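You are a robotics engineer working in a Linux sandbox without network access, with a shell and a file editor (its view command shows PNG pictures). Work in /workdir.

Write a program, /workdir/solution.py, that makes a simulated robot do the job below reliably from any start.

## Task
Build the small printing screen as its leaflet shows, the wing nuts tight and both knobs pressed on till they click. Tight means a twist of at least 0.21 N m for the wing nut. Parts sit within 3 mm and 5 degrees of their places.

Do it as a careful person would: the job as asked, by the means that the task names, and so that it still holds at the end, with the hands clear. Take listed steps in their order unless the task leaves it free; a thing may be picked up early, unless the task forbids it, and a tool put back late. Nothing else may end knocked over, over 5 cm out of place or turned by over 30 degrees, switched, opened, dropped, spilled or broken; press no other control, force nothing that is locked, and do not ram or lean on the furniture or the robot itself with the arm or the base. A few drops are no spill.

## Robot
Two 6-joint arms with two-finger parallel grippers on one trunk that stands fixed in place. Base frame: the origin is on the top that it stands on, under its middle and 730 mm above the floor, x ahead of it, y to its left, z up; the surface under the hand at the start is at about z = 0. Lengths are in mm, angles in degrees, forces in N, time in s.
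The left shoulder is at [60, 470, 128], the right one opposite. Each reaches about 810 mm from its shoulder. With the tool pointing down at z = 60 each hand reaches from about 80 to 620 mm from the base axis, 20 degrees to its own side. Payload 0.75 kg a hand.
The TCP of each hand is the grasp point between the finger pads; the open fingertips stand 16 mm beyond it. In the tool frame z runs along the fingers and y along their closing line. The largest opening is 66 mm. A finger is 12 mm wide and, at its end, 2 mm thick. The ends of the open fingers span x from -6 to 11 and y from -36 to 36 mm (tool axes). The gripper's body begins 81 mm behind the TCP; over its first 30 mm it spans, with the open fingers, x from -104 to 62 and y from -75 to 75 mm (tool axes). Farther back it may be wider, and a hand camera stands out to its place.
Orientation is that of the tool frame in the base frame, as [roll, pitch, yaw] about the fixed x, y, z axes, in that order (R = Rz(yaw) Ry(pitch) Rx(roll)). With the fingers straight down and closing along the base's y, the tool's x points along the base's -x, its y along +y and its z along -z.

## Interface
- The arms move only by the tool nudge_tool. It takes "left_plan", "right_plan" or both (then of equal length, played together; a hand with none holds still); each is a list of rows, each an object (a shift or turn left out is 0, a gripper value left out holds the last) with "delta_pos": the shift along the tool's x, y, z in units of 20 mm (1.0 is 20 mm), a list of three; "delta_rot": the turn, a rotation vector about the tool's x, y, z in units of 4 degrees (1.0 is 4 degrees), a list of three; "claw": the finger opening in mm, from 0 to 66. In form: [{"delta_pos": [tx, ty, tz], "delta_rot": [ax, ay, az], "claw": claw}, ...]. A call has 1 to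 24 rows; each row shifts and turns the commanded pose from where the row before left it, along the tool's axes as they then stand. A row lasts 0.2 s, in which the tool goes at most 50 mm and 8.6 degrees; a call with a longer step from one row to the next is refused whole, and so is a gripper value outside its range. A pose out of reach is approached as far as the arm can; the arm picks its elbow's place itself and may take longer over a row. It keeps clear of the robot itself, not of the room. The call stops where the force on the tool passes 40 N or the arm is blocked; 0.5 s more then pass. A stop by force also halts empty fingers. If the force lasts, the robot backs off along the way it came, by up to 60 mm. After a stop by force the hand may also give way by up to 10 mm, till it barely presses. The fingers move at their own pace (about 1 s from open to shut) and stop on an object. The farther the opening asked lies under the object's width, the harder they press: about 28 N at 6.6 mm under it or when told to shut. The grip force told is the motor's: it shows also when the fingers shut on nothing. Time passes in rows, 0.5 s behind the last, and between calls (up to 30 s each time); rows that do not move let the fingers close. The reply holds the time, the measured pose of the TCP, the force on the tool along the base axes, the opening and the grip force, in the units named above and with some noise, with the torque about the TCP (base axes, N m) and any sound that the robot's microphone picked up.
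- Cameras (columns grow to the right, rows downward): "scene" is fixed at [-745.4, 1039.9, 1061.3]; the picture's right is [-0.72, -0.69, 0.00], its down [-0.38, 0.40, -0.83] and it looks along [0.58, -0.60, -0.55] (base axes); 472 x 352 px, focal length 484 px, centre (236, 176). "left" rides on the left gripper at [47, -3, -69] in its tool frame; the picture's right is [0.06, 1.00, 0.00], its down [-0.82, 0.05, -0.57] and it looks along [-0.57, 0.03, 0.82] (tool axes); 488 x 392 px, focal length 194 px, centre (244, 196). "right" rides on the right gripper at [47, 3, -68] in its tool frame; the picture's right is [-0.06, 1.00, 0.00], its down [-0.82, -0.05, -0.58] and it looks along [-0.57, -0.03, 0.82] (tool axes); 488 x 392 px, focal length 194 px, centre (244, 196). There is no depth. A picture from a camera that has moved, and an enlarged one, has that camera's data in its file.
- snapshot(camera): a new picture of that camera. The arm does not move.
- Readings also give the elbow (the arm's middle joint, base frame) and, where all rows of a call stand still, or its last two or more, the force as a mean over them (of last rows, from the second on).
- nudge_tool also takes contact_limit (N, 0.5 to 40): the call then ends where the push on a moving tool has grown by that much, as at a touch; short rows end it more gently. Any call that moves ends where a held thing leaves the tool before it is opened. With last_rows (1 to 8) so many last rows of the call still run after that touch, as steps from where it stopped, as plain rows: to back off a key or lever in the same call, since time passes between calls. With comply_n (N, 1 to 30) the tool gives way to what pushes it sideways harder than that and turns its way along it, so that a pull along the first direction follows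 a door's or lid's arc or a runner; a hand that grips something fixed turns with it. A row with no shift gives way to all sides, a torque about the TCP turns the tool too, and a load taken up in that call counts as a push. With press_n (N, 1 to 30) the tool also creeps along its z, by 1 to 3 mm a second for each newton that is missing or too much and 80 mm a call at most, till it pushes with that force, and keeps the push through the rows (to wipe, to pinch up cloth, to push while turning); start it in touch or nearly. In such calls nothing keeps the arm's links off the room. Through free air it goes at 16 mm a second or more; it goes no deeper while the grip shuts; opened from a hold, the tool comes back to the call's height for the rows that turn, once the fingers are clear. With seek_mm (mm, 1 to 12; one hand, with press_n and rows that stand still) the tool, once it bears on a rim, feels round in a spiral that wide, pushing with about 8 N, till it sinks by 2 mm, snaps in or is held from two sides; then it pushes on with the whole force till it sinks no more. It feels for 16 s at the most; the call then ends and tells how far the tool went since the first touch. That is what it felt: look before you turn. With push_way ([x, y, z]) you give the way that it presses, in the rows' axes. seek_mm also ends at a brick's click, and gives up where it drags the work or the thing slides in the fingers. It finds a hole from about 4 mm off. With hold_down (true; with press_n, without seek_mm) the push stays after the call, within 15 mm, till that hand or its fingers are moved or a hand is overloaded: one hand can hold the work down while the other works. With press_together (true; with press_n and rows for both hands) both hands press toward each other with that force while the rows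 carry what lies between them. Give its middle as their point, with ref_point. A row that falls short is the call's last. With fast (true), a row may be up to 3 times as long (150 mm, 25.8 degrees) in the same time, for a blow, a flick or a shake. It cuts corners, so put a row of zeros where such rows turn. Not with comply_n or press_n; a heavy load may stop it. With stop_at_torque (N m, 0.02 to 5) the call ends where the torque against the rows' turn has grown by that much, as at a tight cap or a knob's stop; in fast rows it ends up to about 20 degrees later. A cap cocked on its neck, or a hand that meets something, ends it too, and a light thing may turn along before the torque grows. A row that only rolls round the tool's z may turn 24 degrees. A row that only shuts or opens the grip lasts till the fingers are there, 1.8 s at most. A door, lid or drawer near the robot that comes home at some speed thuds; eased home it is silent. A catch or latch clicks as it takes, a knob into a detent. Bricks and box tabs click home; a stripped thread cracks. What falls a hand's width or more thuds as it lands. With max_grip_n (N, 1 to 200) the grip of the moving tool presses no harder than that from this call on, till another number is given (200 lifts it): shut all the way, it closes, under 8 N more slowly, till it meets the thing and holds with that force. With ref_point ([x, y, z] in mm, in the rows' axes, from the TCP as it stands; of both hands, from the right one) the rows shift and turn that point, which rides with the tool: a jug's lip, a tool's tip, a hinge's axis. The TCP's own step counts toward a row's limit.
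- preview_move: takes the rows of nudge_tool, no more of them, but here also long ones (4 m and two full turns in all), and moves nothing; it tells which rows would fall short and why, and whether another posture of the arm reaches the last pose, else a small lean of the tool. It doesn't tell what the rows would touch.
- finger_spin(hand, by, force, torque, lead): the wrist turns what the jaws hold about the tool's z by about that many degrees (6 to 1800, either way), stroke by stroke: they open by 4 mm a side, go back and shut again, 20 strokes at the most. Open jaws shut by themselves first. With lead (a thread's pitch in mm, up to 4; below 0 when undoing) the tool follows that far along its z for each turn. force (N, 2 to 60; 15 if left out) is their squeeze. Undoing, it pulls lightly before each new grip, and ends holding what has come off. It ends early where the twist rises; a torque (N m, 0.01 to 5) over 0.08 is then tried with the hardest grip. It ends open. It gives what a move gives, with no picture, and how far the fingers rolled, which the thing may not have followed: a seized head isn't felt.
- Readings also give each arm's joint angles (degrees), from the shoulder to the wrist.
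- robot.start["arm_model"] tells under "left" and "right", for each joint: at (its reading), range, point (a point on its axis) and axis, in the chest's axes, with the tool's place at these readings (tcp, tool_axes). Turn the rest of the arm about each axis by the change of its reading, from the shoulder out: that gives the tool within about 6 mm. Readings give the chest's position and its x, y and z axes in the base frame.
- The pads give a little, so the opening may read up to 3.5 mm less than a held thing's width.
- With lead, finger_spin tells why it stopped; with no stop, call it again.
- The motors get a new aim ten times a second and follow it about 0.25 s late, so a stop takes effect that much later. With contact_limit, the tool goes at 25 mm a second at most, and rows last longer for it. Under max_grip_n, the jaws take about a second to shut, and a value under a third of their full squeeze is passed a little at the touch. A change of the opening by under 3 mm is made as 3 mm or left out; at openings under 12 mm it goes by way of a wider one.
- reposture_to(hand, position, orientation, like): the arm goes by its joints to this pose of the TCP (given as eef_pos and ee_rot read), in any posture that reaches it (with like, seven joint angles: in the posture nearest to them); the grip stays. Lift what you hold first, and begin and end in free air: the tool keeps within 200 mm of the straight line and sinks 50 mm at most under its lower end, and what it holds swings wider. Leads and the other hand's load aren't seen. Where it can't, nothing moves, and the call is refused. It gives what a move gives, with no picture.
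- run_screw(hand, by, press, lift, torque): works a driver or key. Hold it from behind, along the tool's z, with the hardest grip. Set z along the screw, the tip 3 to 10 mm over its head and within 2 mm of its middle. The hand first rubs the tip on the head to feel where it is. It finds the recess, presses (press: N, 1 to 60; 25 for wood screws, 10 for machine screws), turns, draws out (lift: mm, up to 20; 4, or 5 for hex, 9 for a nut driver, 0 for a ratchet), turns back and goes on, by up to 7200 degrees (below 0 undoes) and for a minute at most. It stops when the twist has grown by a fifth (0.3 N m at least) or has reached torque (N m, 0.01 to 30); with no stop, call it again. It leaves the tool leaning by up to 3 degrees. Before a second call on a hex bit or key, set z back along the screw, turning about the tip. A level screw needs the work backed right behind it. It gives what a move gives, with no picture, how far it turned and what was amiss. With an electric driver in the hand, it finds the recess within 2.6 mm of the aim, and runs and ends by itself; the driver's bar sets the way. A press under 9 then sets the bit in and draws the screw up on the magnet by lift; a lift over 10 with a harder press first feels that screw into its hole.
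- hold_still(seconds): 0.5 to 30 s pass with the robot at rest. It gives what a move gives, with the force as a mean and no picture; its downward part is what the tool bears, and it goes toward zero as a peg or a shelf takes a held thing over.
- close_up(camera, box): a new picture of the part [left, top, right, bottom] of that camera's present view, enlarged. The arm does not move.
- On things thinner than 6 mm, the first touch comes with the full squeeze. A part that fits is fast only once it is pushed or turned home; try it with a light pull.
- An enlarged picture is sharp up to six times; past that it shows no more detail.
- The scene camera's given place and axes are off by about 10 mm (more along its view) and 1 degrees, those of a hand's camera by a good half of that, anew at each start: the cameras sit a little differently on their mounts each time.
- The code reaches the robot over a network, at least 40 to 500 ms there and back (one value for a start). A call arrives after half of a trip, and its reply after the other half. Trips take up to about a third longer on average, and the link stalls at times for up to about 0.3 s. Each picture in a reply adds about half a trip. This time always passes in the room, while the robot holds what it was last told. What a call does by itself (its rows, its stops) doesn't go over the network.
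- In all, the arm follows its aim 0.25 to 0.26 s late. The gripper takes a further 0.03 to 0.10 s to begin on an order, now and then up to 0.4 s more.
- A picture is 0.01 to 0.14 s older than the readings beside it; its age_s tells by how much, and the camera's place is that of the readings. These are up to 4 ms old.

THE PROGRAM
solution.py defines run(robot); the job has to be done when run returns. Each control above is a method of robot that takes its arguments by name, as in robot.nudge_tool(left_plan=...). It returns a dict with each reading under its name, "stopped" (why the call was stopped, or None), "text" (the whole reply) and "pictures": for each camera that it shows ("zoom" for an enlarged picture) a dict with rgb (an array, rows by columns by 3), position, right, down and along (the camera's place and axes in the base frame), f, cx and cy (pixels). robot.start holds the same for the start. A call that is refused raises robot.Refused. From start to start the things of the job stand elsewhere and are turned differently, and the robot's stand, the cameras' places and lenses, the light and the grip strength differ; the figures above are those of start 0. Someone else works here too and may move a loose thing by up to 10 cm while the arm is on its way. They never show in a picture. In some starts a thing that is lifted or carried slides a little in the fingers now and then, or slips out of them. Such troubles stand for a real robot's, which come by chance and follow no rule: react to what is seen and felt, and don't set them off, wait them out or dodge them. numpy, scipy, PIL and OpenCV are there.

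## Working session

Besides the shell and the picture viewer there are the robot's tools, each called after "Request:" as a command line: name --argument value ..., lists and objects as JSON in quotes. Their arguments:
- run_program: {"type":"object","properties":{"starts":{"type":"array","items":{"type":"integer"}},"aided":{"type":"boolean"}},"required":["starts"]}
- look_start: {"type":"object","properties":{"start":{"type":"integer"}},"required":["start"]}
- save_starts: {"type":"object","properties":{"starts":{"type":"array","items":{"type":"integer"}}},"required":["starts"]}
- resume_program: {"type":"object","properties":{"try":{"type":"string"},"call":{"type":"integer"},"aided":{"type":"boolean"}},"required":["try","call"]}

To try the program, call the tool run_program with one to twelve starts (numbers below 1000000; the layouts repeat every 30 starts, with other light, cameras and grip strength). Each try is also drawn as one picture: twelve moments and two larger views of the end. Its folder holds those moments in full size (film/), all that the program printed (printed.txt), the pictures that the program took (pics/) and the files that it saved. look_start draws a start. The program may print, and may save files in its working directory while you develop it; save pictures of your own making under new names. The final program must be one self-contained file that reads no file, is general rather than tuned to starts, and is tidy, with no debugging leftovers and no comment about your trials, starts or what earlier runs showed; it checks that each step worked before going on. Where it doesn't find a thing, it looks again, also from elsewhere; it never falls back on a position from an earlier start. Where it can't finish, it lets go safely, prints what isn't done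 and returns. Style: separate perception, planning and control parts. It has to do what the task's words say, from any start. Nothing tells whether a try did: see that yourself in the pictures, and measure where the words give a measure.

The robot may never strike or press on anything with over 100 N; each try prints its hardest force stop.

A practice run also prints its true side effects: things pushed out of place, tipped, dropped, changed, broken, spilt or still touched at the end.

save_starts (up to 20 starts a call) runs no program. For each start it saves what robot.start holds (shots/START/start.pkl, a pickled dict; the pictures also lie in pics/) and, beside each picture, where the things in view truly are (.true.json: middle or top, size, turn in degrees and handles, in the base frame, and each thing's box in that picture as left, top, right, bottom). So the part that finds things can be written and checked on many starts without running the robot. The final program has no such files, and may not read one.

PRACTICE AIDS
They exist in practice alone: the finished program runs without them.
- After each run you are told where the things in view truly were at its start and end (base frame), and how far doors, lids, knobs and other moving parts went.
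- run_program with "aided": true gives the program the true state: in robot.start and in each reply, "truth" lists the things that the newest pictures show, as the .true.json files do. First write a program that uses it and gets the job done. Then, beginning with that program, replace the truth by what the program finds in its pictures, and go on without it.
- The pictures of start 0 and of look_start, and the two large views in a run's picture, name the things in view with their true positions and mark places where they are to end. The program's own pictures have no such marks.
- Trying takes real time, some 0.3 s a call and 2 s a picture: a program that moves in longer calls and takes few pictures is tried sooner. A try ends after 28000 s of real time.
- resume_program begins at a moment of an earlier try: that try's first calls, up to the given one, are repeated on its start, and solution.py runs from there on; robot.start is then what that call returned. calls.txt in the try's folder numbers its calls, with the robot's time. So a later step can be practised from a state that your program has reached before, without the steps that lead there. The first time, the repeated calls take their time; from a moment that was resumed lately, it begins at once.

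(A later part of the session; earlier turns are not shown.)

View /workdir/pics/m.png

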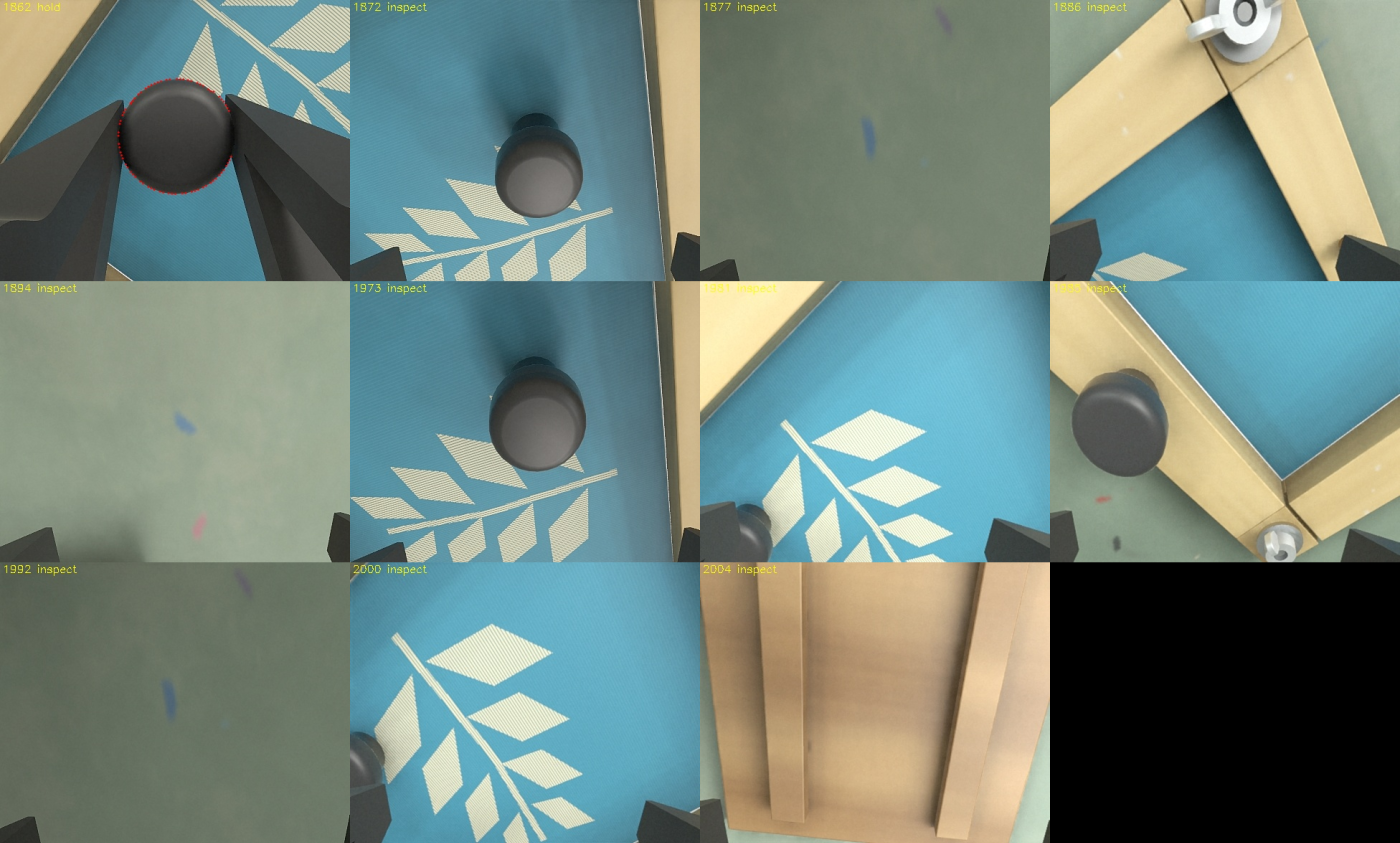

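```bash
cd /workdir; sed -n 1,330p src/i_skills.py
```

```text
# ======================================================================================
# Control: looking at, taking, carrying and placing parts
# ======================================================================================

NUT_GRIP_HEIGHT = 18.5
TWIST_WANTED = 0.38
STEADYING_FORCE = 10.0
MOST_DIPS = 14


class Missed(Exception):
    """A step did not turn out as planned; the parts must be looked for again."""


class Moved(Missed):
    """A part is there, but lies in a way that calls for another grip."""


def around(T, kind, margin=9.0):
    """Points round a part, to frame a close-up."""
    return apply(T, kind.middle + (kind.corners - kind.middle) * (1 + 2 * margin / kind.size))


def pin_tips(kind, goal):
    return apply(goal, pin_places(kind) + (0, 0, kind.drop + 10 * (kind is SHORT_BAR)))


def round_point(p, half):
    """Points round a place, to frame a close-up."""
    return p + half * np.array(list(itertools.product((-1, 1), repeat=3)))


def level_x(tool):
    """The level direction from the fingers toward the camera's side."""
    return unit(tool[:3, 0] * (1, 1, 0))


class Hand:
    """The skills of one arm."""

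    def __init__(self, arm, scene):
        self.arm, self.scene, self.side, self.room = arm, scene, arm.side, arm.room
        self.part, self.held, self.width, self.origin = None, None, 0.0, None
        self.parked, self.shade = False, None

    # ---- moving ----

    def load(self):
        tips = fingertips(round(self.arm.gap))
        return tips if self.part is None else np.vstack([tips, apply(self.held, self.part.kind.corners)])

    def raised(self, tool, height=CARRY_HEIGHT):
        """The pose over this one at which fingers and load are at least this high, and a bar somewhat higher."""
        height += 14 * bool(self.part and self.part.kind in BARS)
        return self.arm.above(tool, max(0, height - apply(tool, self.load())[:, 2].min()))

    def rise(self, height=CARRY_HEIGHT):
        """Goes straight up or, where the arm can't, up and toward the middle of its reach."""
        arm = self.arm
        if not arm.in_step:
            arm.sync()
        goal = self.raised(arm.tool, height)
        if goal[2, 3] < arm.tool[2, 3] + 4:
            return
        away = unit((sweet_spot(self.side) - goal[:3, 3]) * (1, 1, 0))
        for aside in (0, 10, 25, 60):
            try:
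                return arm.line(shift(*aside * away) @ goal)
            except OutOfReach:
                continue
        raise Blocked("the hand can't rise")

    def travel(self, goal, claw=None):
        """Goes up, over everything, and down to the goal."""
        arm, self.parked = self.arm, False
        miss = pose_error(goal, arm.tool)
        if norm(miss[:2]) > 15 or norm(miss[3:]) > 8 or not arm.in_step:
            self.rise()
            arm.swing(self.raised(goal), 30.0, claw=claw, load=self.load())
            arm.sync()
        if norm(pose_error(goal, arm.tool)) > 2.5 or claw is not None and abs(arm.gap - claw) > 2:
            arm.line(goal, claw=claw)

    def park(self):
        if not self.parked:
            self.rise(115)
            self.arm.swing(from_shoulder(self.side, 14, 320, 230), load=self.load())
            self.parked = True

    # ---- looking ----

    def check_pose(self, part, least):
        """Fits a part's pose anew from where the hand is; tells whether it was there."""
        kind = part.kind
        picture = self.arm.look() if kind in BARS else self.arm.look_closely(around(part.pose, kind, 11))
        fit = refit(picture, kind, part.pose, self.scene.before(part))
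        keep('check', picture, (kind.model, fit.pose))
        note('check', kind.name, fit.quality, fit.count, pose_error(fit.pose, part.pose))
        if fit.quality > least:
            part.pose = fit.pose
        return fit.quality > least

    def inspect(self, part, view, least):
        """Finds out what a roughly known small part is and how it lies; tells whether one fitted at least this well."""
        p, scene = part.middle, self.scene
        self.travel(view, 66)
        picture = self.arm.look_closely(p + WASHER.corners * (2.8, 2.8, 8) - (0, 0, 10))
        missing = [kind for kind in SMALL_PARTS if scene.open_seats(kind)]
        found = small_part_at(picture, p, scene.floors_near(p), missing, part.kind, scene.blockers([part], -1.0), least)
        keep('inspect', picture, *([(found.kind.model, found.pose)] if found else []))
        note('inspect', self.side, part.kind.name, p, *([found.kind.name, found.middle - p, tilt_of(found.pose)] if found else []))
        if found:
            part.kind, part.pose, part.seen_closely = found.kind, found.pose, True
        return bool(found)

    def measure_hold(self, pictures):
        """Fits where the part sits between the fingers."""
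        fit = fit_in_fingers([picture.relative_to(picture.tool) for picture in pictures], self.part.kind, self.held)
        keep('hold', pictures[-1].relative_to(pictures[-1].tool), (self.part.kind.model, fit.pose))
        note('hold', fit.quality, fit.count, pose_error(fit.pose, self.held))
        found = fit.quality > (0.56 if self.part.kind in BARS else 0.35)
        self.held = fit.pose if found else self.held
        return found

    def frame_of_hold(self):
        """Points that frame the held part for a close-up; of a bar, the end beyond the fingers."""
        kind, now = self.part.kind, self.arm.tool @ self.held
        far_end = min(apply(now, pin_places(kind)), key=lambda p: p @ level_x(self.arm.tool))
        return round_point(far_end + 12 * UP, 18) if kind in BARS else around(now, kind, 7)

    def look_at_hold(self):
        self.check_hold()
        wide = [self.arm.look()] if self.part.kind in BARS else []
        return self.measure_hold(wide + [self.arm.look_closely(self.frame_of_hold())])

    def things_before_panel(self, modelled):
        held = [(self.part.kind.model, self.arm.tool @ self.held, 0.7)] if self.part else []
        return held + self.scene.blockers([self.part] + modelled)

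    def measure_panel(self, pictures):
        """Fits the panel's pose as this arm sees it from here."""
        scene = self.scene
        model, modelled = scene.assembly()
        blockers, start = self.things_before_panel(modelled), levelled(scene.panel, 0)
        search = (6, 4, 3, 2, 1.2, 0.7, 0.4)
        fit = fit_model(pictures, model, start, (0.5, 0.5, 3, 5, 5, 2), search, None, blockers)
        if fit.quality < 0.75:
            starts = [shift(x, y) @ start for x, y in rectangle(7, 7)]
            starts += [turned_about(self.arm.tool[:3, 3], rot_z(turn)) @ start for turn in (-3, 3, -7, 7)]
            again = best_fit(pictures, model, starts, (0.5, 0.5, 4, 8, 8, 2), search, blockers)
            fit = again if again.quality > fit.quality + 0.05 + 0.03 * max(abs(again.pose[2, 3]) - 3, 0) else fit
        if fit.quality < 0.45:
            fit = find_panel(pictures[0], start, model) or fit
        keep('panel', pictures[0], (model, fit.pose))
        note('panel', fit.quality, fit.count, pose_error(fit.pose, start))
        if fit.quality < 0.45:
            raise Missed("the panel is not where it was")
        scene.move_panel(fit.pose)

    # ---- taking and letting go ----

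    def grasp(self, part, grip):
        """Shuts the fingers on a part, after a last look at it from just above."""
        arm, kind, before = self.arm, part.kind, part.pose
        self.travel(arm.above(grip.tool_for(before), 45), grip.opening)
        if not self.check_pose(part, 0.68 if kind in BARS else 0.5):
            part.seen_closely = kind in BARS
            raise Missed(f"a {kind.name} is not where it was")
        turned = norm(pose_error(part.pose, before)[3:]) > 20 and kind not in (WASHER, KNOB)
        if turned or norm(part.middle - apply(before, kind.middle)) > 25:
            raise Moved(f"a {kind.name} has been moved")
        tool = shift(*(part.middle - apply(before, kind.middle))) @ grip.tool_for(before)
        if kind in BARS or kind is NUT:
            tool = turned_about(part.middle, rot_z(pose_error(part.pose, before)[5])) @ tool
        clear = part.blocks()[0][3] + 4 - apply(tool, fingertips(grip.opening))[:, 2].min()
        arm.come_down(tool, 1.8 if kind in BARS else 1.2, clear, 1.5 * grip.touch)
        if grip.touch and kind is NUT:
            arm.dip(0.5, 6)
        elif grip.touch:
            arm.relax()
        note('at grip', pose_error(tool, arm.tool))
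        arm.set_grip(0)
        note('gripped', arm.gap, arm.squeeze, pose_error(tool, arm.tool))
        if not grip.holds(arm.gap):
            raise Missed(f"the fingers did not close on a {kind.name}")
        self.part, self.width, self.origin = part, arm.gap, part.pose
        self.held = squared(kind, inverse(arm.tool) @ part.pose)

    def take(self, part, grip):
        """Lifts a part; a bar may sag in the fingers and is then lifted higher."""
        self.grasp(part, grip)
        self.rise()
        self.width = self.arm.gap if abs(self.arm.gap - self.width) < 5 else self.width
        self.check_hold()
        if part.kind in BARS:
            self.look_at_hold()
            self.rise()

    def check_hold(self):
        if abs(self.arm.gap - self.width) > 3.5 or self.arm.squeeze < 5:
            self.part = None
            raise Missed("a part slipped out of the fingers")

    def release(self, spare=13):
        self.part.pose = self.arm.tool @ self.held
        self.part = None
        self.arm.set_grip(min(self.width + spare, 66))

    def put(self, goal, look=True):
        """Sets the held part down so that it has this pose when it is let go."""
        arm, kind, planned = self.arm, self.part.kind, goal @ inverse(self.held)
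        floor = self.scene.floor_under(apply(goal, kind.middle), [self.part])
        self.travel(arm.above(planned, 30))
        if look:
            self.look_at_hold()
        for share in (1, 0.66, 0.33, 0):
            tool = blend(planned, goal @ inverse(self.held), share)
            lowest = min(kind.model.lowest(tool @ self.held), apply(tool, fingertips(round(arm.gap)))[:, 2].min())
            tool = shift(z=floor - lowest) @ tool
            if self.room.reachable(self.side, tool, 1):
                break
        arm.come_down(tool, 3.0, beyond=1.5)
        note('put', share, pose_error(tool, arm.tool), 'tilt', tilt_of(arm.tool @ self.held))
        arm.relax()
        tipping = kind in BARS and abs(tool[2, 1]) > 0.45
        self.release(8 if tipping else 13)
        if tipping:
            self.back_out()
        self.rise()

    def let_go(self):
        """Puts a held part back where it was taken from, opens the fingers and rises."""
        if self.part:
            try:
                self.check_hold()
                self.put(self.origin)
            except (Missed, Blocked):
                self.part = None
        if not self.parked:
            self.arm.set_grip(np.clip(self.arm.gap + 12, 20, 66))
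            self.rise(115)

    def back_out(self):
        """Draws a banked hand level away from a bar: the upper finger tips it over, the lower one slides out."""
        arm = self.arm
        away = -unit(arm.tool[:3, 1] * (1, 1, 0)) * np.sign(arm.tool[2, 1])
        for distance in (38, 28, 18):
            goal = shift(*distance * away + 2 * UP) @ arm.tool
            if self.room.reachable(self.side, goal, 1):
                return arm.line(goal, 6)

    def tip_out(self, tools):
        """Rolls the open hand through these poses, shakes it and rolls it back, so that a part falls out of a finger."""
        self.travel(tools[0], 66)
        for tool in tools[1:]:
            self.arm.line(tool)
        for shake in np.tile(SHAKES, (3, 1)):
            self.arm.shake(shake)
        for tool in tools[-2::-1]:
            self.arm.line(tool)

    def pull_panel(self, bar, grip, goal):
        """Slides the panel to a goal by one of its bars."""
        arm, scene = self.arm, self.scene
        self.grasp(bar, grip)
        self.part, start = None, levelled(scene.panel, 0)
        handle = inverse(start) @ shift(z=2) @ arm.tool
        miss = pose_error(goal, start)
        count = int(max(norm(miss[:2]) / 8, abs(miss[5]) / 2)) + 1
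        arm.follow([arm.joints(blend(start, goal, t) @ handle) for t in np.r_[0, eased(count)]], rest=1)
        arm.dip(2)
        scene.move_panel(levelled(arm.tool @ inverse(handle), 0))
        arm.set_grip(grip.opening)
        self.rise(100)
        self.measure_panel([arm.look()])

    # ---- mounting ----

    def view_of_pins(self, goal):
        """A pose near a goal from which the camera looks as steeply as it can past the held part at the nearest pin."""
        kind, seated = self.part.kind, goal @ inverse(self.held)
        over, ahead = shift(z=kind.drop + (22 if kind in BARS else 16)) @ seated, level_x(seated)
        camera = over @ self.arm.calibration.mount()
        to_tip = max(pin_tips(kind, goal), key=lambda tip: tip @ ahead) - camera[:3, 3]
        slant = max(np.degrees(np.arctan2(-camera[:3, 2] @ ahead, -camera[2, 2])) - 35, -12 * (kind in BARS))
        along = to_tip @ ahead - to_tip[2] * np.tan(np.radians(slant))
        if kind in BARS:
            inward = unit((self.scene.panel - goal)[:3, 3] * (1, 1, 0))
            offsets = [share * along * ahead + aside * inward for share in (1, 0.7, 0) for aside in (30, -30)]
        else:
            offsets = [min(share * along, -17) * ahead for share in (1, 0.7, 0)]
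        views = (shift(*offset) @ over for offset in offsets)
        return next((view for view in views if self.room.reachable(self.side, view, 1)), self.arm.above(seated, kind.drop + 22))

    def measure_depth(self, picture, seat):
        """Moves the panel along the line of sight till the washer under a wing nut's seat has the size that a close-up shows."""
        goal = self.scene.panel @ seat
        washer = shift(z=-WASHER_HEIGHT) @ goal
        sight = unit((washer - picture.camera)[:3, 3])
        hiding = [(NUT.model, self.arm.tool @ self.held, 0.7), (NUT.pins, goal, 0.3)]
        starts = [shift(*distance * sight) @ washer for distance in (0, -4, 4)]
        fit = best_fit([picture], WASHER.model, starts, (0.3, 0.3, 0.01, 5, 5, 5), (2, 1.3, 0.8, 0.5, 0.3), hiding)
        note('depth', fit.quality, (fit.pose - washer)[:3, 3])
        if fit.quality > 0.75:
            self.scene.move_panel(shift(*(fit.pose - washer)[:3, 3]) @ self.scene.panel)

    def aim(self, seat):
        """Measures the held part and its pins from one place; `seat` is its goal in the panel's frame.

        Returns that goal as this arm sees it.
        """
        kind, arm, scene = self.part.kind, self.arm, self.scene
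        self.travel(self.view_of_pins(scene.panel @ seat))
        self.check_hold()
        pictures = [arm.look()]
        self.measure_panel(pictures)
        tips = [tip for tip in pin_tips(kind, scene.panel @ seat) if pictures[0].inside(pictures[0].project(tip), 8)]
        subjects = [round_point(tip, 9) for tip in tips]
        pictures += [arm.look_closely(points) for points in subjects + [self.frame_of_hold()]]
        if not self.measure_hold([pictures[0], pictures[-1]]):
            raise Missed(f"the {kind.name} in the fingers can't be made out")
        if kind is NUT and tips:
            self.measure_depth(pictures[1], seat)
        goal, carriers = scene.panel @ seat, scene.mounted(SHORT_BAR) if kind is KNOB else []
        hiding = [(kind.model, arm.tool @ self.held, 0.7)] + scene.blockers([self.part] + carriers, 0.0)
        spread = (0.1, 0.1, 0.4 if kind in BARS else 0.01, 1.2, 1.2, 1.0 if kind in BARS else 0.05)
        starts = [goal] + [shift(x, y) @ goal for x, y in rectangle(1.3, 1.3)]
        fit = best_fit(pictures[1:-1], kind.pins, starts, spread, (2, 1.3, 0.8, 0.5, 0.3), hiding)
        keep('pins', pictures[1], (kind.pins, fit.pose))
        keep('pinsb', pictures[-2], (kind.pins, fit.pose))
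```

```bash
cd /workdir; sed -n 330,630p src/i_skills.py
```

```text
        keep('pinsb', pictures[-2], (kind.pins, fit.pose))
        note('pins', len(pictures) - 2, fit.quality, fit.count, pose_error(fit.pose, goal))
        return fit.pose if fit.quality > 0.45 else goal

    def heights_over(self, goal):
        """How far the held part is above its goal, at each pin."""
        places = pin_places(self.part.kind)
        return (apply(self.arm.tool @ self.held, places) - apply(goal, places))[:, 2]

    def set_on_pins(self, goal):
        """Lines the held part up just above the pins and dips it onto them."""
        arm, kind = self.arm, self.part.kind
        entry = shift(z=kind.drop) @ goal @ inverse(self.held)
        pins = apply(self.held, pin_places(kind))
        arm.line(arm.swung_up(entry, 20 if kind in BARS else 14))
        arm.settle(arm.swung_up(entry, 6 if kind in (NUT, KNOB) else 5), 0.7 if kind in BARS else 0.45, pins)
        arm.dip(self.heights_over(goal).mean() - kind.drop + (1 if kind is NUT else 5.5), 5 * (kind is KNOB))

    def depths_on_pins(self, goal):
        """How far the held part has sunk below each pin's tip; a bar that has barely begun to is pressed on."""
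        kind = self.part.kind
        self.look_at_hold()
        depths = kind.drop - self.heights_over(goal)
        note('on pins', -depths, tilt_of(self.arm.tool @ self.held))
        if kind in BARS and 1.2 < depths.max() < 5 and depths.min() < 3.5:
            self.arm.dip(4, 3)
            self.look_at_hold()
            note('pressed on', self.heights_over(goal) - kind.drop, self.arm.push)
        return kind.drop - self.heights_over(goal)

    def slide_to(self, T):
        """Moves the held part, or the place where it was held, straight to a pose."""
        self.arm.line(T @ inverse(self.held), 6)
        note('slid', pose_error(self.arm.tool @ self.held, T))

    def hanging_bar(self, goal):
        """The fit of a bar that has been let go on its studs, where the push may have taken the panel along."""
        kind, ends = self.part.kind, pin_places(self.part.kind)
        pushed = (self.arm.tool @ self.held - goal)[:2, 3]
        heights = [(0, 0), (9, 9), (9, 0), (0, 9), (18, 18), (18, 0), (0, 18)]
        starts = [shift(*share * pushed) @ goal @ pose(rot_y(np.degrees(b - a) / (2 * ends[0, 0])), (0, 0, (a + b) / 2))
                  for a, b in heights for share in (0, 0.5, 1)]
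        picture = self.arm.look()
        fit = best_fit([picture], kind.model, starts, (1.5, 1.5, 2, 3, 3, 3), (5, 3, 2, 1.2, 0.7, 0.4))
        keep('ends', picture, (kind.model, fit.pose))
        note('ends', fit.quality, (apply(fit.pose, ends) - apply(goal, ends))[:, 2], pose_error(fit.pose, goal)[:2])
        return fit

    def seat_bar(self, goal):
        """Lets a bar slide down its studs, pushed outward so that the laps' shoulders clear each other.

        Where an end catches, the bar is lifted a little and pushed away from that end as well.
        """
        arm, kind, scene = self.arm, self.part.kind, self.scene
        push = outward = unit((goal - scene.panel)[:3, 3] * (1, 1, 0))
        if kind is LONG_BAR:
            self.slide_to(shift(z=14) @ goal)
        height = self.heights_over(goal).mean()
        lifted = shift(z=4 if kind is LONG_BAR and height < 16.5 else max(height, 11.5)) @ goal
        for attempt in range(4):
            self.slide_to(shift(*4.5 * push) @ lifted)
            arm.set_grip(self.width + 16)
            caught = self.hanging_bar(goal)
            if caught.quality < 0.6:
                raise Missed(f"a {kind.name} can't be made out on its studs")
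            dragged = shift(*(caught.pose - goal)[:2, 3])
            scene.move_panel(dragged @ scene.panel)
            goal = dragged @ goal
            ends = (apply(caught.pose, pin_places(kind)) - apply(goal, pin_places(kind)))[:, 2]
            if ends.max() < 3.5:
                return True
            way = np.sign(ends[1] - ends[0]) if abs(ends[1] - ends[0]) > 4 else (-1) ** attempt
            push, lifted = outward + way * goal[:3, 0], shift(z=3.5) @ caught.pose
            self.slide_to(shift(z=-1) @ caught.pose)
            arm.set_grip(0)
            self.held = squared(kind, inverse(arm.tool) @ caught.pose)
            self.slide_to(lifted)
        return False

    def click_in(self, went_too_far):
        """Pushes harder and harder till a click is heard; tells whether one was."""
        arm = self.arm
        for force in range(4, 33, 4):
            if "snap" in arm.sounds or went_too_far() or arm.push > 32:
                break
            arm.dip(1.5, force)
        note('pushed', force, arm.sounds, arm.reply[self.side + "_contact_force"])
        arm.relax()
        return "snap" in arm.sounds

    def hangs_on_thread(self, goal):
        """Whether the washer has stayed close under the held wing nut as that was lifted."""
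        arm = self.arm
        self.check_hold()
        picture = arm.look_closely(around(arm.tool @ self.held, NUT, 12) - 3 * UP)
        self.measure_hold([picture])
        nut = arm.tool @ self.held
        starts = [levelled(T, z) for T in (goal, nut) for z in (goal[2, 3] - WASHER_HEIGHT, nut[2, 3] - 6)]
        washer = best_fit([picture], WASHER.model, starts, (1, 1, 0.01, 1, 1, 2), (3, 2, 1.2, 0.7, 0.4), [(NUT.model, nut, 0.5)])
        keep('lift', picture, (NUT.model, nut), (WASHER.model, washer.pose))
        note('lifted', pose_error(nut, goal)[:3], 'washer', washer.quality, (nut - washer.pose)[:3, 3], arm.push)
        apart = nut[:3, 3] - washer.pose[:3, 3]
        return apart[2] < 9.5 and norm(apart[:2]) < 3.5 if washer.quality > 0.45 else arm.push < -5.5

    def start_nut(self, goal):
        """Turns the held wing nut on the stud's tip, and tries with a light pull whether it has caught."""
        arm = self.arm
        middle, half = arm.slack(arm.q)
        arm.send([arm.q + middle + (0, half[1] / 2, 0, 0, 0, 0)])
        angle = min(120 - arm.q[5], 240)
        if arm.roll(angle, 15):
            raise Missed("a wing nut did not go on its thread")
        down = arm.tool
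        for lift in (7, 10):
            arm.line(shift(z=lift) @ arm.tool)
            if self.hangs_on_thread(goal):
                arm.line(down)
                return True
        if arm.roll(-angle):
            raise Blocked("the hand can't turn back")
        return False

    def bring_home(self, goal):
        """Takes the held part from its pins' tips as far down as it goes in the grip; tells at which pins it went."""
        part = self.part
        if part.kind is NUT:
            return np.array([self.start_nut(goal)])
        depths = self.depths_on_pins(goal)
        entered = (depths > (2 if part.kind in BARS else 1.5)) & (tilt_of(self.arm.tool @ self.held) < 10)
        if part.kind in BARS:
            return entered & self.seat_bar(goal) if entered.all() else (depths > 2) & (depths > depths.min() + 2.5)
        if entered.all() and part.kind is KNOB:
            self.arm.sounds = ""
            self.slide_to(shift(z=2) @ goal)
            entered = self.heights_over(goal) < KNOB.drop - 4.5
        if entered.all() and part.kind is KNOB:
            part.fast = self.click_in(lambda: self.heights_over(goal)[0] < -4)
        return entered

    def find_pins(self, seat):
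        """Dips the held part here and there round its measured pins till it goes on them."""
        arm, kind, search = self.arm, self.part.kind, PinSearch(self.part.kind)
        lever = np.radians(pin_places(kind)[0, 0]) or 1.0
        for _ in range(MOST_DIPS):
            measured, offset = self.aim(seat), search.best_offset()
            if kind is NUT and (tilt_of(self.held) < 173 or norm(self.held[:2, 3]) > 3.3):
                raise Missed("a wing nut sits askew in the fingers")
            axes = rot_z(yaw_of(measured if kind in BARS else arm.tool))
            goal = shift(*axes[:, :2] @ offset[:2]) @ measured @ pose(rot_z(offset[2] / lever))
            self.set_on_pins(goal)
            landed = pose_error(arm.tool @ self.held, measured)
            landed = np.r_[landed[:3] @ axes[:, :2], landed[5] * lever * (kind in BARS)]
            note('offset', offset, 'landed', landed)
            went_in = self.bring_home(goal)
            if went_in.all():
                return
            search.learn((offset + landed) / 2, went_in)
            arm.line(arm.above(arm.tool, max(kind.drop + 8 - self.heights_over(goal).min(), 0)))
        raise Missed(f"a {kind.name} did not go on")

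    def mount(self, index, seat):
        """Puts the held part on the seat with this index; `seat` is its goal in the panel's frame."""
        part = self.part
        self.find_pins(seat)
        self.arm.relax()
        self.release()
        part.seat = index
        self.rise()
        if not self.sits_right(part):
            part.seat, part.fast, part.seen_closely = None, False, False
            raise Missed(f"a {part.kind.name} does not sit right")
        part.fast |= part.kind in (*BARS, WASHER)

    def sits_right(self, part):
        """Looks whether a part is on its seat; a wing nut may still be high on its thread."""
        scene = self.scene
        scene.snap_to_seat(part)
        self.measure_panel([self.arm.look()])
        seen = self.check_pose(part, 0.35) and scene.is_at_seat(part, part.seat)
        note('sits', seen, pose_error(part.pose, scene.seat_pose(part.kind, part.seat)))
        scene.snap_to_seat(part)
        return seen

    # ---- making fast ----

    def press_on(self, tool):
        """Brings the shut fingertips down on something whose place is tied to the panel."""
        arm, on_panel = self.arm, inverse(self.scene.panel) @ tool
        self.travel(arm.above(tool, 50), 44)
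        self.measure_panel([arm.look()])
        tool = self.scene.panel @ on_panel
        arm.set_grip(0)
        arm.come_down(tool, 1.8, 12, 1)
        note('press on', pose_error(tool, arm.tool))

    def keep_pressing(self):
        if self.arm.push < 0.6 * STEADYING_FORCE:
            self.arm.dip(1, STEADYING_FORCE)
            note('helper', self.arm.push)

    def press_knob(self, knob, tool):
        """Presses a knob home from above."""
        self.arm.sounds = ""
        self.press_on(tool)
        clicked = self.click_in(lambda: self.arm.tool[2, 3] < tool[2, 3] - 6)
        self.rise(90)
        self.arm.set_grip(44)
        knob.fast = True
        if not (self.sits_right(knob) or clicked):
            knob.seat, knob.fast = None, False
            raise Missed("a knob did not click home")

    def over_nut(self, nut, across, height, wrist):
        """The upright tool over a nut, turned by `across` to its wings, with the wrist as near this angle as may be."""
        tools = [tool_pose(nut.pose[:3, 3] + (0, 0, height), yaw_of(nut.pose) + across + flip) for flip in (0, 180)]
        return min(tools, key=lambda tool: abs(solve_joints(self.side, tool)[5] - wrist))

    def find_nut(self, nut, tool):
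        """Turns the open hand to a pose's heading and measures the nut from there; the panel creeps along with it."""
        arm = self.arm
        turn = solve_joints(self.side, tool)[5] - solve_joints(self.side, arm.tool)[5]
        if abs(turn) > 3 and arm.roll(turn):
            raise Blocked("the hand can't turn back")
        before = nut.pose
        if not self.check_pose(nut, 0.45):
            raise Missed("a wing nut is not on its stud")
        found = levelled(nut.pose)
        self.scene.move_panel(shift(*(found - before)[:2, 3]) @ self.scene.panel)
        nut.pose = found

    def close_in(self, tool, across):
        """Brings the open fingers round a nut, unless they are there already."""
        arm = self.arm
        miss = pose_error(tool, arm.tool)
        if abs(miss[5]) > 4 and arm.roll(-miss[5]):
            raise Blocked("the hand can't turn to a wing nut")
        if norm(miss[:2]) > across or abs(miss[2]) > 1.5 or norm(miss[3:5]) > 2:
            arm.come_down(tool, 0.7 * across, min(-miss[2], 22))

    def turn_with(self, nut, action):
        """Does something with the fingers shut on a nut, and keeps track of how far that has turned."""
        arm = self.arm
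        arm.set_grip(0)
        before = arm.q[5]
        result = action()
        angle = arm.q[5] - before
        nut.pose = shift(z=-angle / 360) @ nut.pose @ pose(rot_z(-angle))
        note('turned', angle, arm.gap, arm.torque, arm.reply[self.side + "_contact_force"])
        if arm.in_step:
            arm.relax()
        arm.set_grip(44)
        if not arm.in_step:
            arm.sync()
        return result

    def spin_nut(self, nut):
        """Half a turn by the wings' tips; tells whether the nut met resistance."""
        arm = self.arm
        self.find_nut(nut, self.over_nut(nut, 90, NUT_GRIP_HEIGHT, -65))
        tool = self.over_nut(nut, 90, NUT_GRIP_HEIGHT, arm.q[5])
        self.close_in(tool, 1.4)
        note('spin', pose_error(tool, arm.tool), 'height', nut.pose[2, 3] - self.scene.seat_pose(NUT, nut.seat)[2, 3])
        return bool(self.turn_with(nut, lambda: arm.roll(min(180, 155 - arm.q[5]), 10, stop_at_torque=0.12)))

    def twist_nut(self, nut):
        """Up to a sixth of a turn by the boss, till the twist is well over the least; returns the twist read."""
        arm = self.arm
        self.find_nut(nut, self.over_nut(nut, -15, NUT_GRIP_HEIGHT, -40))
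        tool = self.over_nut(nut, -15, NUT_GRIP_HEIGHT, arm.q[5]) @ shift(x=-3.2)
        self.close_in(tool, 1.0)

        def twist_harder():
            turned_by, twists = 0, [0.0]
            while turned_by < 66 and min(twists[-2:]) < TWIST_WANTED and twists[-1] < TWIST_WANTED + 0.08:
                step = 6 if twists[-1] < 0.2 else 3 if twists[-1] < TWIST_WANTED else 1
                turned_by += step
                if arm.roll(step):
                    break
                twists.append(arm.torque)
            note('twist', arm.gap, 0, twists)
            return max(twists)
        return self.turn_with(nut, twist_harder)

    def screw_down(self, nut, steady_frame):
        """Runs a started nut down and tightens it; `steady_frame` is called before each turn."""
        resisting = False
        for _ in range(26):
            steady_frame()
            if not resisting:
                resisting = self.spin_nut(nut)
                continue
            twist_read = self.twist_nut(nut)
            if twist_read >= TWIST_WANTED:
                nut.fast = True
                return
            resisting = twist_read > 0.16
        raise Missed("a wing nut does not get tight")
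```

```bash
cd /workdir; cat dev/wrap.py | head -90; ls runs/076_start73 | grep inspect | head -5; ls dev; du -sh runs; df -h /workdir | tail -1
```

```text
import pickle as _pk, traceback as _tb, io as _io, base64 as _b64, zlib as _zl
class _Proxy:
    def __init__(s,r): s._r=r; s.start=r.start; s.Refused=r.Refused; s.log=[]; s.f=open('replies.txt','w'); s.n=globals().get('CALL0',0); s.truth={}; s.clock=0
    def __getattr__(s,name):
        fn=getattr(s._r,name)
        def call(**kw):
            try: r=fn(**kw)
            except s._r.Refused as e:
                s.n+=1; s.f.write(f"{s.n} {name} REFUSED {e}\n"); raise
            s.n+=1; s.log.append((name,kw,{k:v for k,v in r.items() if k!='pictures'})); s.clock=r.get('clock') or getattr(s,'clock',0)
            if name not in('snapshot','close_up','preview_move'):
                keep=[l for l in r['text'].split('\n') if not any(l.startswith(p) for p in ('left_','right_','chest','clock'))]
                side='left' if 'left_plan' in kw or kw.get('hand')=='left' else 'right'
                s.f.write(f"{s.n} {name[:5]} {side[0]} t={r.get('clock')} n={len(kw.get(side+'_plan',[]))} { {k:v for k,v in kw.items() if 'plan' not in k and k not in ('like','hand')} or ''} p={r.get(side+'_eef_pos')} F={r.get(side+'_contact_force')} M={r.get(side+'_moment')} gap={r.get(side+'_finger_gap')} {r.get(side+'_finger_force')} {[l[:300] for l in keep if 'allow a turn' not in l and not l.startswith('truth')] or ''}\n"); s.f.flush()
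            return r
        return call
class _P(_pk.Pickler):
    def persistent_id(s,o):
        if isinstance(o,_Proxy): return 'robot'
        if isinstance(o,Kind): return 'kind:'+o.name
        if isinstance(o,type) and globals().get(o.__name__) is o and o.__module__==Kind.__module__: return 'class:'+o.__name__
class _U(_pk.Unpickler):
    def persistent_load(s,k):
        if k=='robot': return globals().get('PROXY')
        if k.startswith('kind:'): return [x for x in LEAFLET_ORDER if x.name==k[5:]][0]
        return globals()[k[6:]]
def _plain(o):
    if isinstance(o,_Proxy): return ('@robot',)
    if isinstance(o,Kind): return ('@kind',o.name)
    if id(o) in _memo: return ('@ref',id(o))
    if type(o).__name__ in globals() and hasattr(o,'__dict__') and not isinstance(o,np.ndarray):
        _memo.add(id(o)); return ('@obj',type(o).__name__,id(o),{k:_plain(v) for k,v in o.__dict__.items()})
    if isinstance(o,dict): return {k:_plain(v) for k,v in o.items() if k not in('truth','text','arm_model')}
    if isinstance(o,list): return [_plain(v) for v in o]
    if isinstance(o,tuple) and any(hasattr(v,'__dict__') and not isinstance(v,np.ndarray) for v in o): return ('@tuple',[_plain(v) for v in o])
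    if isinstance(o,np.ndarray) and o.size>50000 and o.dtype==np.float32: return np.round(o).astype(np.int16)
    return o
def _build(o):
    if isinstance(o,tuple) and o and isinstance(o[0],str):
        if o[0]=='@robot': return globals().get('PROXY')
        if o[0]=='@kind': return [x for x in LEAFLET_ORDER if x.name==o[1]][0]
        if o[0]=='@tuple': return tuple(_build(v) for v in o[1])
        if o[0]=='@ref': return _objs[o[1]]
        if o[0]=='@obj':
            x=object.__new__(globals()[o[1]]); _objs[o[2]]=x; x.__dict__.update({k:_build(v) for k,v in o[3].items()}); return x
    if isinstance(o,dict): return {k:_build(v) for k,v in o.items()}
    if isinstance(o,list): return [_build(v) for v in o]
    return o
_objs={}
def checkpoint(job,name=''):
    globals()['_memo']=set()
    try: open(f'ck_{PROXY.n:04d}_{name}.bin','wb').write(_zl.compress(_pk.dumps(_plain(job))))
    except Exception as e: note('CKFAIL',repr(e)[:100])
def restored(data=None):
    return _build(_pk.loads(_zl.decompress(data or _b64.b64decode(STATE))))
def note(*a):
    np.set_printoptions(precision=1,suppress=True,linewidth=200)
    PROXY.f.write('# '+' '.join(str(round(float(x),2)) if isinstance(x,(float,np.floating)) else str(x) for x in a)+'\n'); PROXY.f.flush()
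def keep(name,picture,*items):
    img=(255*(picture.rgb[...,::-1]/255.)**.8).astype(np.uint8)
    for j,(m,T) in enumerate(items):
        X,al,w=edge_samples(picture,m,T,(),150)
        for p in picture.project(apply(T,X)): cv2.circle(img,tuple(int(round((v-.5)*16)) for v in p),12,[(0,0,255),(255,0,255),(0,255,255),(255,80,0)][j%4],-1,cv2.LINE_AA,4)
    cv2.putText(img,f'{PROXY.n} {name}',(3,14),0,.5,(0,255,255)); cv2.imwrite(f'k_{PROXY.n:04d}_{name}.jpg',img)
    _pk.dump((picture.camera,picture.tool if hasattr(picture,'tool') else None,[T for m,T in items]),open(f'k_{PROXY.n:04d}_{name}.pkl','wb'))
_run=globals().get('run')
def run(robot):
    P=_Proxy(robot); globals()['PROXY']=P
    try: _run(P)
    except Exception: print(_tb.format_exc()[-700:]); P.f.write(_tb.format_exc())
    finally: _pk.dump(P.log,open('calls.pkl','wb'))
k_0515_inspect.jpg
k_0515_inspect.pkl
k_0519_inspect.jpg
k_0519_inspect.pkl
k_0523_inspect.jpg
build.py
bundle.py
bundle2.py
cans.pkl
det1.py
det2.py
dims.py
dims2.py
dims3.py
dv.py
ed.py
few.py
fing.pkl
fitall.py
fitarm.py
fitfing.py
fits.pkl
jl.py
jl2.py
jl3.py
jl4.py
jl5.py
jl6.py
jl7.py
jl8.py
jl9.py
ks.py
layouts.py
leaf.pkl
lib0.py
lint.py
mo.py
mont.py
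mos.py
mounts.pkl
mounts.py
n.sh
o.sh
plot.py
probe.pkl
q.py
q2.py
rp.py
sol.py
st.py
st2.py
st3.py
st4.py
st5.py
st6.py
st7.py
sv.py
t1.py
t10.py
t11.py
t12.py
t13.py
t14.py
t15.py
t16.py
t17.py
t18.py
t19.py
t2.py
t20.py
t21.py
t22.py
t23.py
t24.py
t25.py
t26.py
t27.py
t28.py
t29.py
t3.py
t30.py
t31.py
t32.py
t33.py
t34.py
t35.py
t4.py
t40.py
t41.py
t42.py
t43.py
t44.py
t45.py
t46.py
t47.py
t48.py
t49.py
t5.py
t50.py
t51.py
t6.py
t7.py
t8.py
t9.py
t_bar.py
t_bars.py
t_dead.py
t_fing.py
t_knob.py
t_lodge.py
t_lodge2.py
t_nut1.py
t_nut2.py
t_nut3.py
t_nutcap.py
t_probe.py
t_probe2.py
t_rep.py
t_resume.py
t_roll.py
t_seek.py
t_servo.py
t_start.py
t_survey.py
t_views.py
t_wash.py
vis0.py
world.py
wrap.py
14G	runs
/dev/vda        252G   16G   66G  20% /
```

```bash
cd /workdir; dev/n.sh 076_start67 | grep -n -E "SETBACK|transfer|gripped|at grip|check washer|inspect" | sed -n 1,200p | cut -c1-190 | awk '/washer/{f=1} f' | head -110
```

```text
118:378 inspect left washer [558 392 18.2] washer [-8.1 -1.2 1.6] 0.38
120:382 inspect left washer [494 424 18.2] washer [-6.1 -1.4 1.2] 0.44
122:386 inspect left washer [468 372 18.2] washer [-7.7 -3.2 1.6] 0.27
124:390 inspect left washer [532 338 18.2] washer [-9.2 -0.5 1.4] 0.38
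125:390 transfer left washer [460.3 368.8 19.9] tilt 0.27 -> 3 [346.9 139.3 22] 0.31 cost 0.71 leans 180.0 179.82
126:394 check washer 0.9 324 [0 0.2 0.3 0.1 0.1 0.5]
129:400 at grip [-0.4 0.1 1.1 -0.1 0 -0]
130:401 gripped 20.7 33.0 [-0.4 0.4 1.2 -0.1 -0 0]
139:421 check washer 0.72 314 [-0.3 -0 1.7 0 -0.3 -1.7]
141:421 transfer left washer [522.8 337.5 19.7] tilt 0.38 -> 0 [185.3 76.7 23.5] 0.55 cost 14.16 leans 180.0 179.17
142:426 check washer 0.87 325 [-0.1 -0 0.3 0.1 0 0.2]
145:430 at grip [-0.3 0.2 0.4 0.1 0 0]
146:431 gripped 20.7 32.7 [0.6 -0.1 1.8 -0 -0.3 0.1]
161:468 SETBACK stopped in row 3 (left hand): the held thing left the tool; the commanded pose is now the measured one
166:548 inspect right washer [185.3 76.7 24.8] washer [1 -0.8 -2] 0.1
168:548 inspect right washer [185.3 76.7 24.8] washer [0.9 -0.8 -1.9] 0.11
170:556 inspect left washer [560 392 18.2] washer [-10.1 -1.1 1.3] 0.49
171:556 transfer left washer [487.9 422.6 19.5] tilt 0.44 -> 1 [271.8 -138.2 22] 0.0 cost 14.75 leans 158.0 157.71
172:560 check washer 0.95 262 [0.7 -0.3 0.8 0.1 -0 -0]
175:564 at grip [0.8 -0.6 -0.6 -0.1 -0.4 -0]
176:565 gripped 0.0 26.1 [0.6 -0.6 -1.1 -0.1 -0.4 -0.1]
177:565 SETBACK the fingers did not close on a washer
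182:649 inspect left washer [494 424 18.2] washer [-6.6 -1.2 1.4] 0.48
183:649 transfer left washer [487.4 422.8 19.6] tilt 0.48 -> 1 [272.3 -138.2 22] 0.0 cost 15.13 leans 148.0 147.61
184:653 check washer 0.99 261 [1.3 -0.6 0.8 0.1 0.1 -0.2]
187:657 at grip [0.9 -0.3 0.5 -0.1 -0.7 0.3]
188:658 gripped 20.7 33.6 [1.1 -0.4 1.3 -0.1 -0.9 0.3]
189:661 SETBACK stopped in row 20 (left hand): the held thing left the tool; the commanded pose is now the measured one
195:747 inspect left washer [487.9 422.6 19.5]
197:754 inspect right washer [272.3 -138.2 23.2]
198:758 transfer left washer [549.9 390.9 19.6] tilt 0.49 -> None [310 10 2] 0.0 cost 0.94 leans 180.0 179.51
199:761 check washer 0.87 316 [-0.1 -0.1 0.7 0 0 -1.6]
202:765 at grip [0.8 -0.3 -0.2 -0.1 -0.3 -0.2]
203:766 gripped 0.0 25.9 [0.3 -1.4 -0.3 -0.2 -0.3 -0.4]
204:766 SETBACK the fingers did not close on a washer
209:846 inspect left washer [558 390 18.2] washer [-9 -0.9 1.6] 0.45
210:846 transfer left washer [549 389.1 19.8] tilt 0.45 -> None [270 30 2] 0.0 cost 5.02 leans 168.0 167.65
211:850 check washer 0.94 270 [0.5 -0.2 0.3 -0.1 0 -0.2]
214:855 at grip [1.4 0.8 -1.1 -0.2 -0.5 0.1]
215:856 gripped 0.0 25.7 [1.5 0.7 -1.1 -0.3 -0.5 0.1]
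216:856 SETBACK the fingers did not close on a washer
221:940 inspect left washer [556 386 18.2] washer [-8.3 1.4 1.3] 0.44
222:940 transfer left washer [547.7 387.4 19.5] tilt 0.44 -> None [270 30 2] 0.0 cost 7.31 leans 180.0 179.56
223:946 check washer 0.84 313 [1.1 -0.2 0.9 0.1 0.5 0.6]
226:952 at grip [0.5 -0.1 -1.1 -0.1 0.2 -0]
227:953 gripped 0.0 25.7 [0.2 -0.2 0 -0.2 0.1 -0]
228:953 SETBACK the fingers did not close on a washer
233:1039 inspect left washer [550 382 18.2] washer [-5.1 -0.9 -1.6] 33.23
234:1039 transfer left washer [544.9 381.1 16.7] tilt 33.23 -> None [390 290 0] 0.0 cost 12.83 leans 180.0 146.77
235:1044 check washer 0.83 345 [0.3 -0.8 0.4 0 -0.1 0.9]
238:1049 at grip [-1.1 -0.2 -1.2 -0.1 -0.1 0.1]
239:1050 gripped 0.0 25.4 [-2.1 -1 -3.8 -0 0.3 -0.1]
240:1050 SETBACK the fingers did not close on a washer
245:1130 inspect left washer [546 376 18.2] washer [-3.7 -0.4 -7.6] 0.42
246:1130 transfer left washer [542.3 375.6 10.7] tilt 0.42 -> None [270 30 2] 0.0 cost 8.43 leans 168.0 168.3
247:1135 check washer 0.07 261 [-0.1 0.4 0 0 -0 -0.4]
248:1135 SETBACK a washer is not where it was
253:1220 inspect left washer [549.9 390.9 19.6]
255:1222 inspect left washer [545.2 381.7 16.9]
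257:1224 inspect left washer [542.3 375.6 10.7]
259:1228 inspect left washer [482 406 18.2] washer [-2.2 -0.5 -7.2] 0.31
260:1228 transfer left washer [479.8 405.5 11] tilt 0.31 -> 2 [432.1 -70.7 22] 0.0 cost 21.47 leans 148.0 148.24
261:1233 check washer 0.98 259 [-0.7 -1 0.6 0 -0 -0.1]
264:1238 at grip [0.9 -0.8 1.6 -0.4 -0.5 -0.3]
265:1239 gripped 0.0 25.9 [1.1 -0.9 1.5 -0.2 -0.6 -0.2]
266:1239 SETBACK the fingers did not close on a washer
272:1323 inspect left washer [488 416 18.2] washer [-2.4 -0.4 -7.1] 0.31
273:1323 transfer left washer [485.6 415.6 11.1] tilt 0.31 -> None [270 30 2] 0.0 cost 8.12 leans 168.0 168.19
274:1328 check washer 0.91 259 [0.3 0.2 0.1 -0.1 0.1 0.1]
277:1333 at grip [0.1 1.3 1.6 -0.3 -0.1 0]
278:1334 gripped 0.0 25.7 [-0.4 2.2 -0.1 -0.4 0.2 0.1]
279:1334 SETBACK the fingers did not close on a washer
284:1414 inspect left washer [486 420 18.2] washer [-2.2 -2 -7.4] 0.45
285:1414 transfer left washer [483.8 418 10.8] tilt 0.45 -> None [310 10 2] 0.0 cost 7.82 leans 180.0 179.55
286:1419 check washer 0.77 313 [0.3 0.9 0.5 -0 0.1 1]
288:1423 at grip [0.5 -0.4 0.9 -0.1 -0.1 0.2]
289:1424 gripped 0.0 25.0 [0.4 -0.5 0.6 0 -0 0.2]
290:1424 SETBACK the fingers did not close on a washer
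295:1508 inspect left washer [486 418 18.2] washer [-2.2 0.3 -7.3] 0.41
296:1508 transfer left washer [483.8 418.3 11] tilt 0.41 -> None [310 10 2] 0.0 cost 9.48 leans 180.0 179.59
297:1513 check washer 0.82 309 [0.4 -0.7 0.5 0.1 0.2 0.9]
299:1517 at grip [0.9 -0.9 3.1 -0 -0.3 0.1]
300:1518 gripped 20.2 33.3 [0.8 -0.8 3 -0.1 -0.3 -0.1]
305:1536 inspect left washer [479.8 405.5 11]
307:1538 inspect left washer [485.7 415.6 11.1]
309:1542 inspect left washer [308.2 11.5 3.2] washer [0.6 -0.5 -0.8] 0.61
310:1547 transfer right washer [308.8 11 2.4] tilt 0.61 -> 1 [271.9 -137.8 22] 0.0 cost 0.21 leans 180.0 179.39
311:1551 check washer 0.85 299 [0.4 -0.1 0.9 0 -0.1 1.6]
314:1556 at grip [-0.6 1.2 -0 0.5 0 0]
315:1557 gripped 19.6 32.8 [-0.4 1.1 -0.2 0.4 -0.1 0]
319:1568 SETBACK stopped in row 5 (right hand): the held thing left the tool; the commanded pose is now the measured one
324:1650 inspect right wing nut [294 -120 31] washer [-6.8 -0.1 -7.6] 0.11
325:1650 transfer right washer [287.2 -120.1 23.4] tilt 0.11 -> None [370 -270 0] 0.0 cost 0.1 leans 180.0 179.89
326:1652 check washer 0.91 298 [-0.2 -0.2 0.5 -0.1 -0 -2.2]
328:1656 at grip [0.4 1.4 0.2 -0.1 -0.2 0.1]
329:1657 gripped 19.6 32.7 [0.3 1.4 -0 -0.1 -0.2 0.1]
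334:1674 inspect right washer [271.9 -137.8 23.2]
336:1678 inspect right washer [369.1 -268.9 1.2] washer [0.8 0.2 0.7] 0.16
337:1678 transfer right washer [369.9 -268.8 2] tilt 0.16 -> 2 [431.6 -73.9 22] 0.0 cost 0.86 leans 180.0 179.84
338:1680 check washer 0.52 308 [-0.3 0.1 0.2 0.2 0 0.7]
340:1684 at grip [0.2 0.2 0.3 0 0 0.2]
341:1685 gripped 19.6 33.1 [0.2 0.2 0.3 0 -0 0.2]
350:1705 check washer 0.79 253 [0.6 0.6 -0.9 -0.3 0.4 -0.5]
353:1710 inspect right knob [318 -488 15] knob [-0.3 6.2 -1.7] 0.33
355:1714 inspect right knob [196 -238 15] knob [2.5 -1.6 -1] 0.23
357:1718 inspect right wing nut [322 -380 9] wing nut [-0.7 -0.2 -1.3] 90.55
359:1722 inspect right wing nut [334 -54 11] washer [-0.5 0 -8.1] 0.44
360:1722 transfer right washer [333.5 -54 2.9] tilt 0.44 -> 1 [270.5 -139.1 21.1] 0.45 cost 12.25 leans 180.0 179.84
361:1725 check washer 0.88 297 [0.2 -0 0.6 -0 0.2 0.3]
363:1729 at grip [-0.6 -0.9 -0.1 0.1 0.2 0.2]
```

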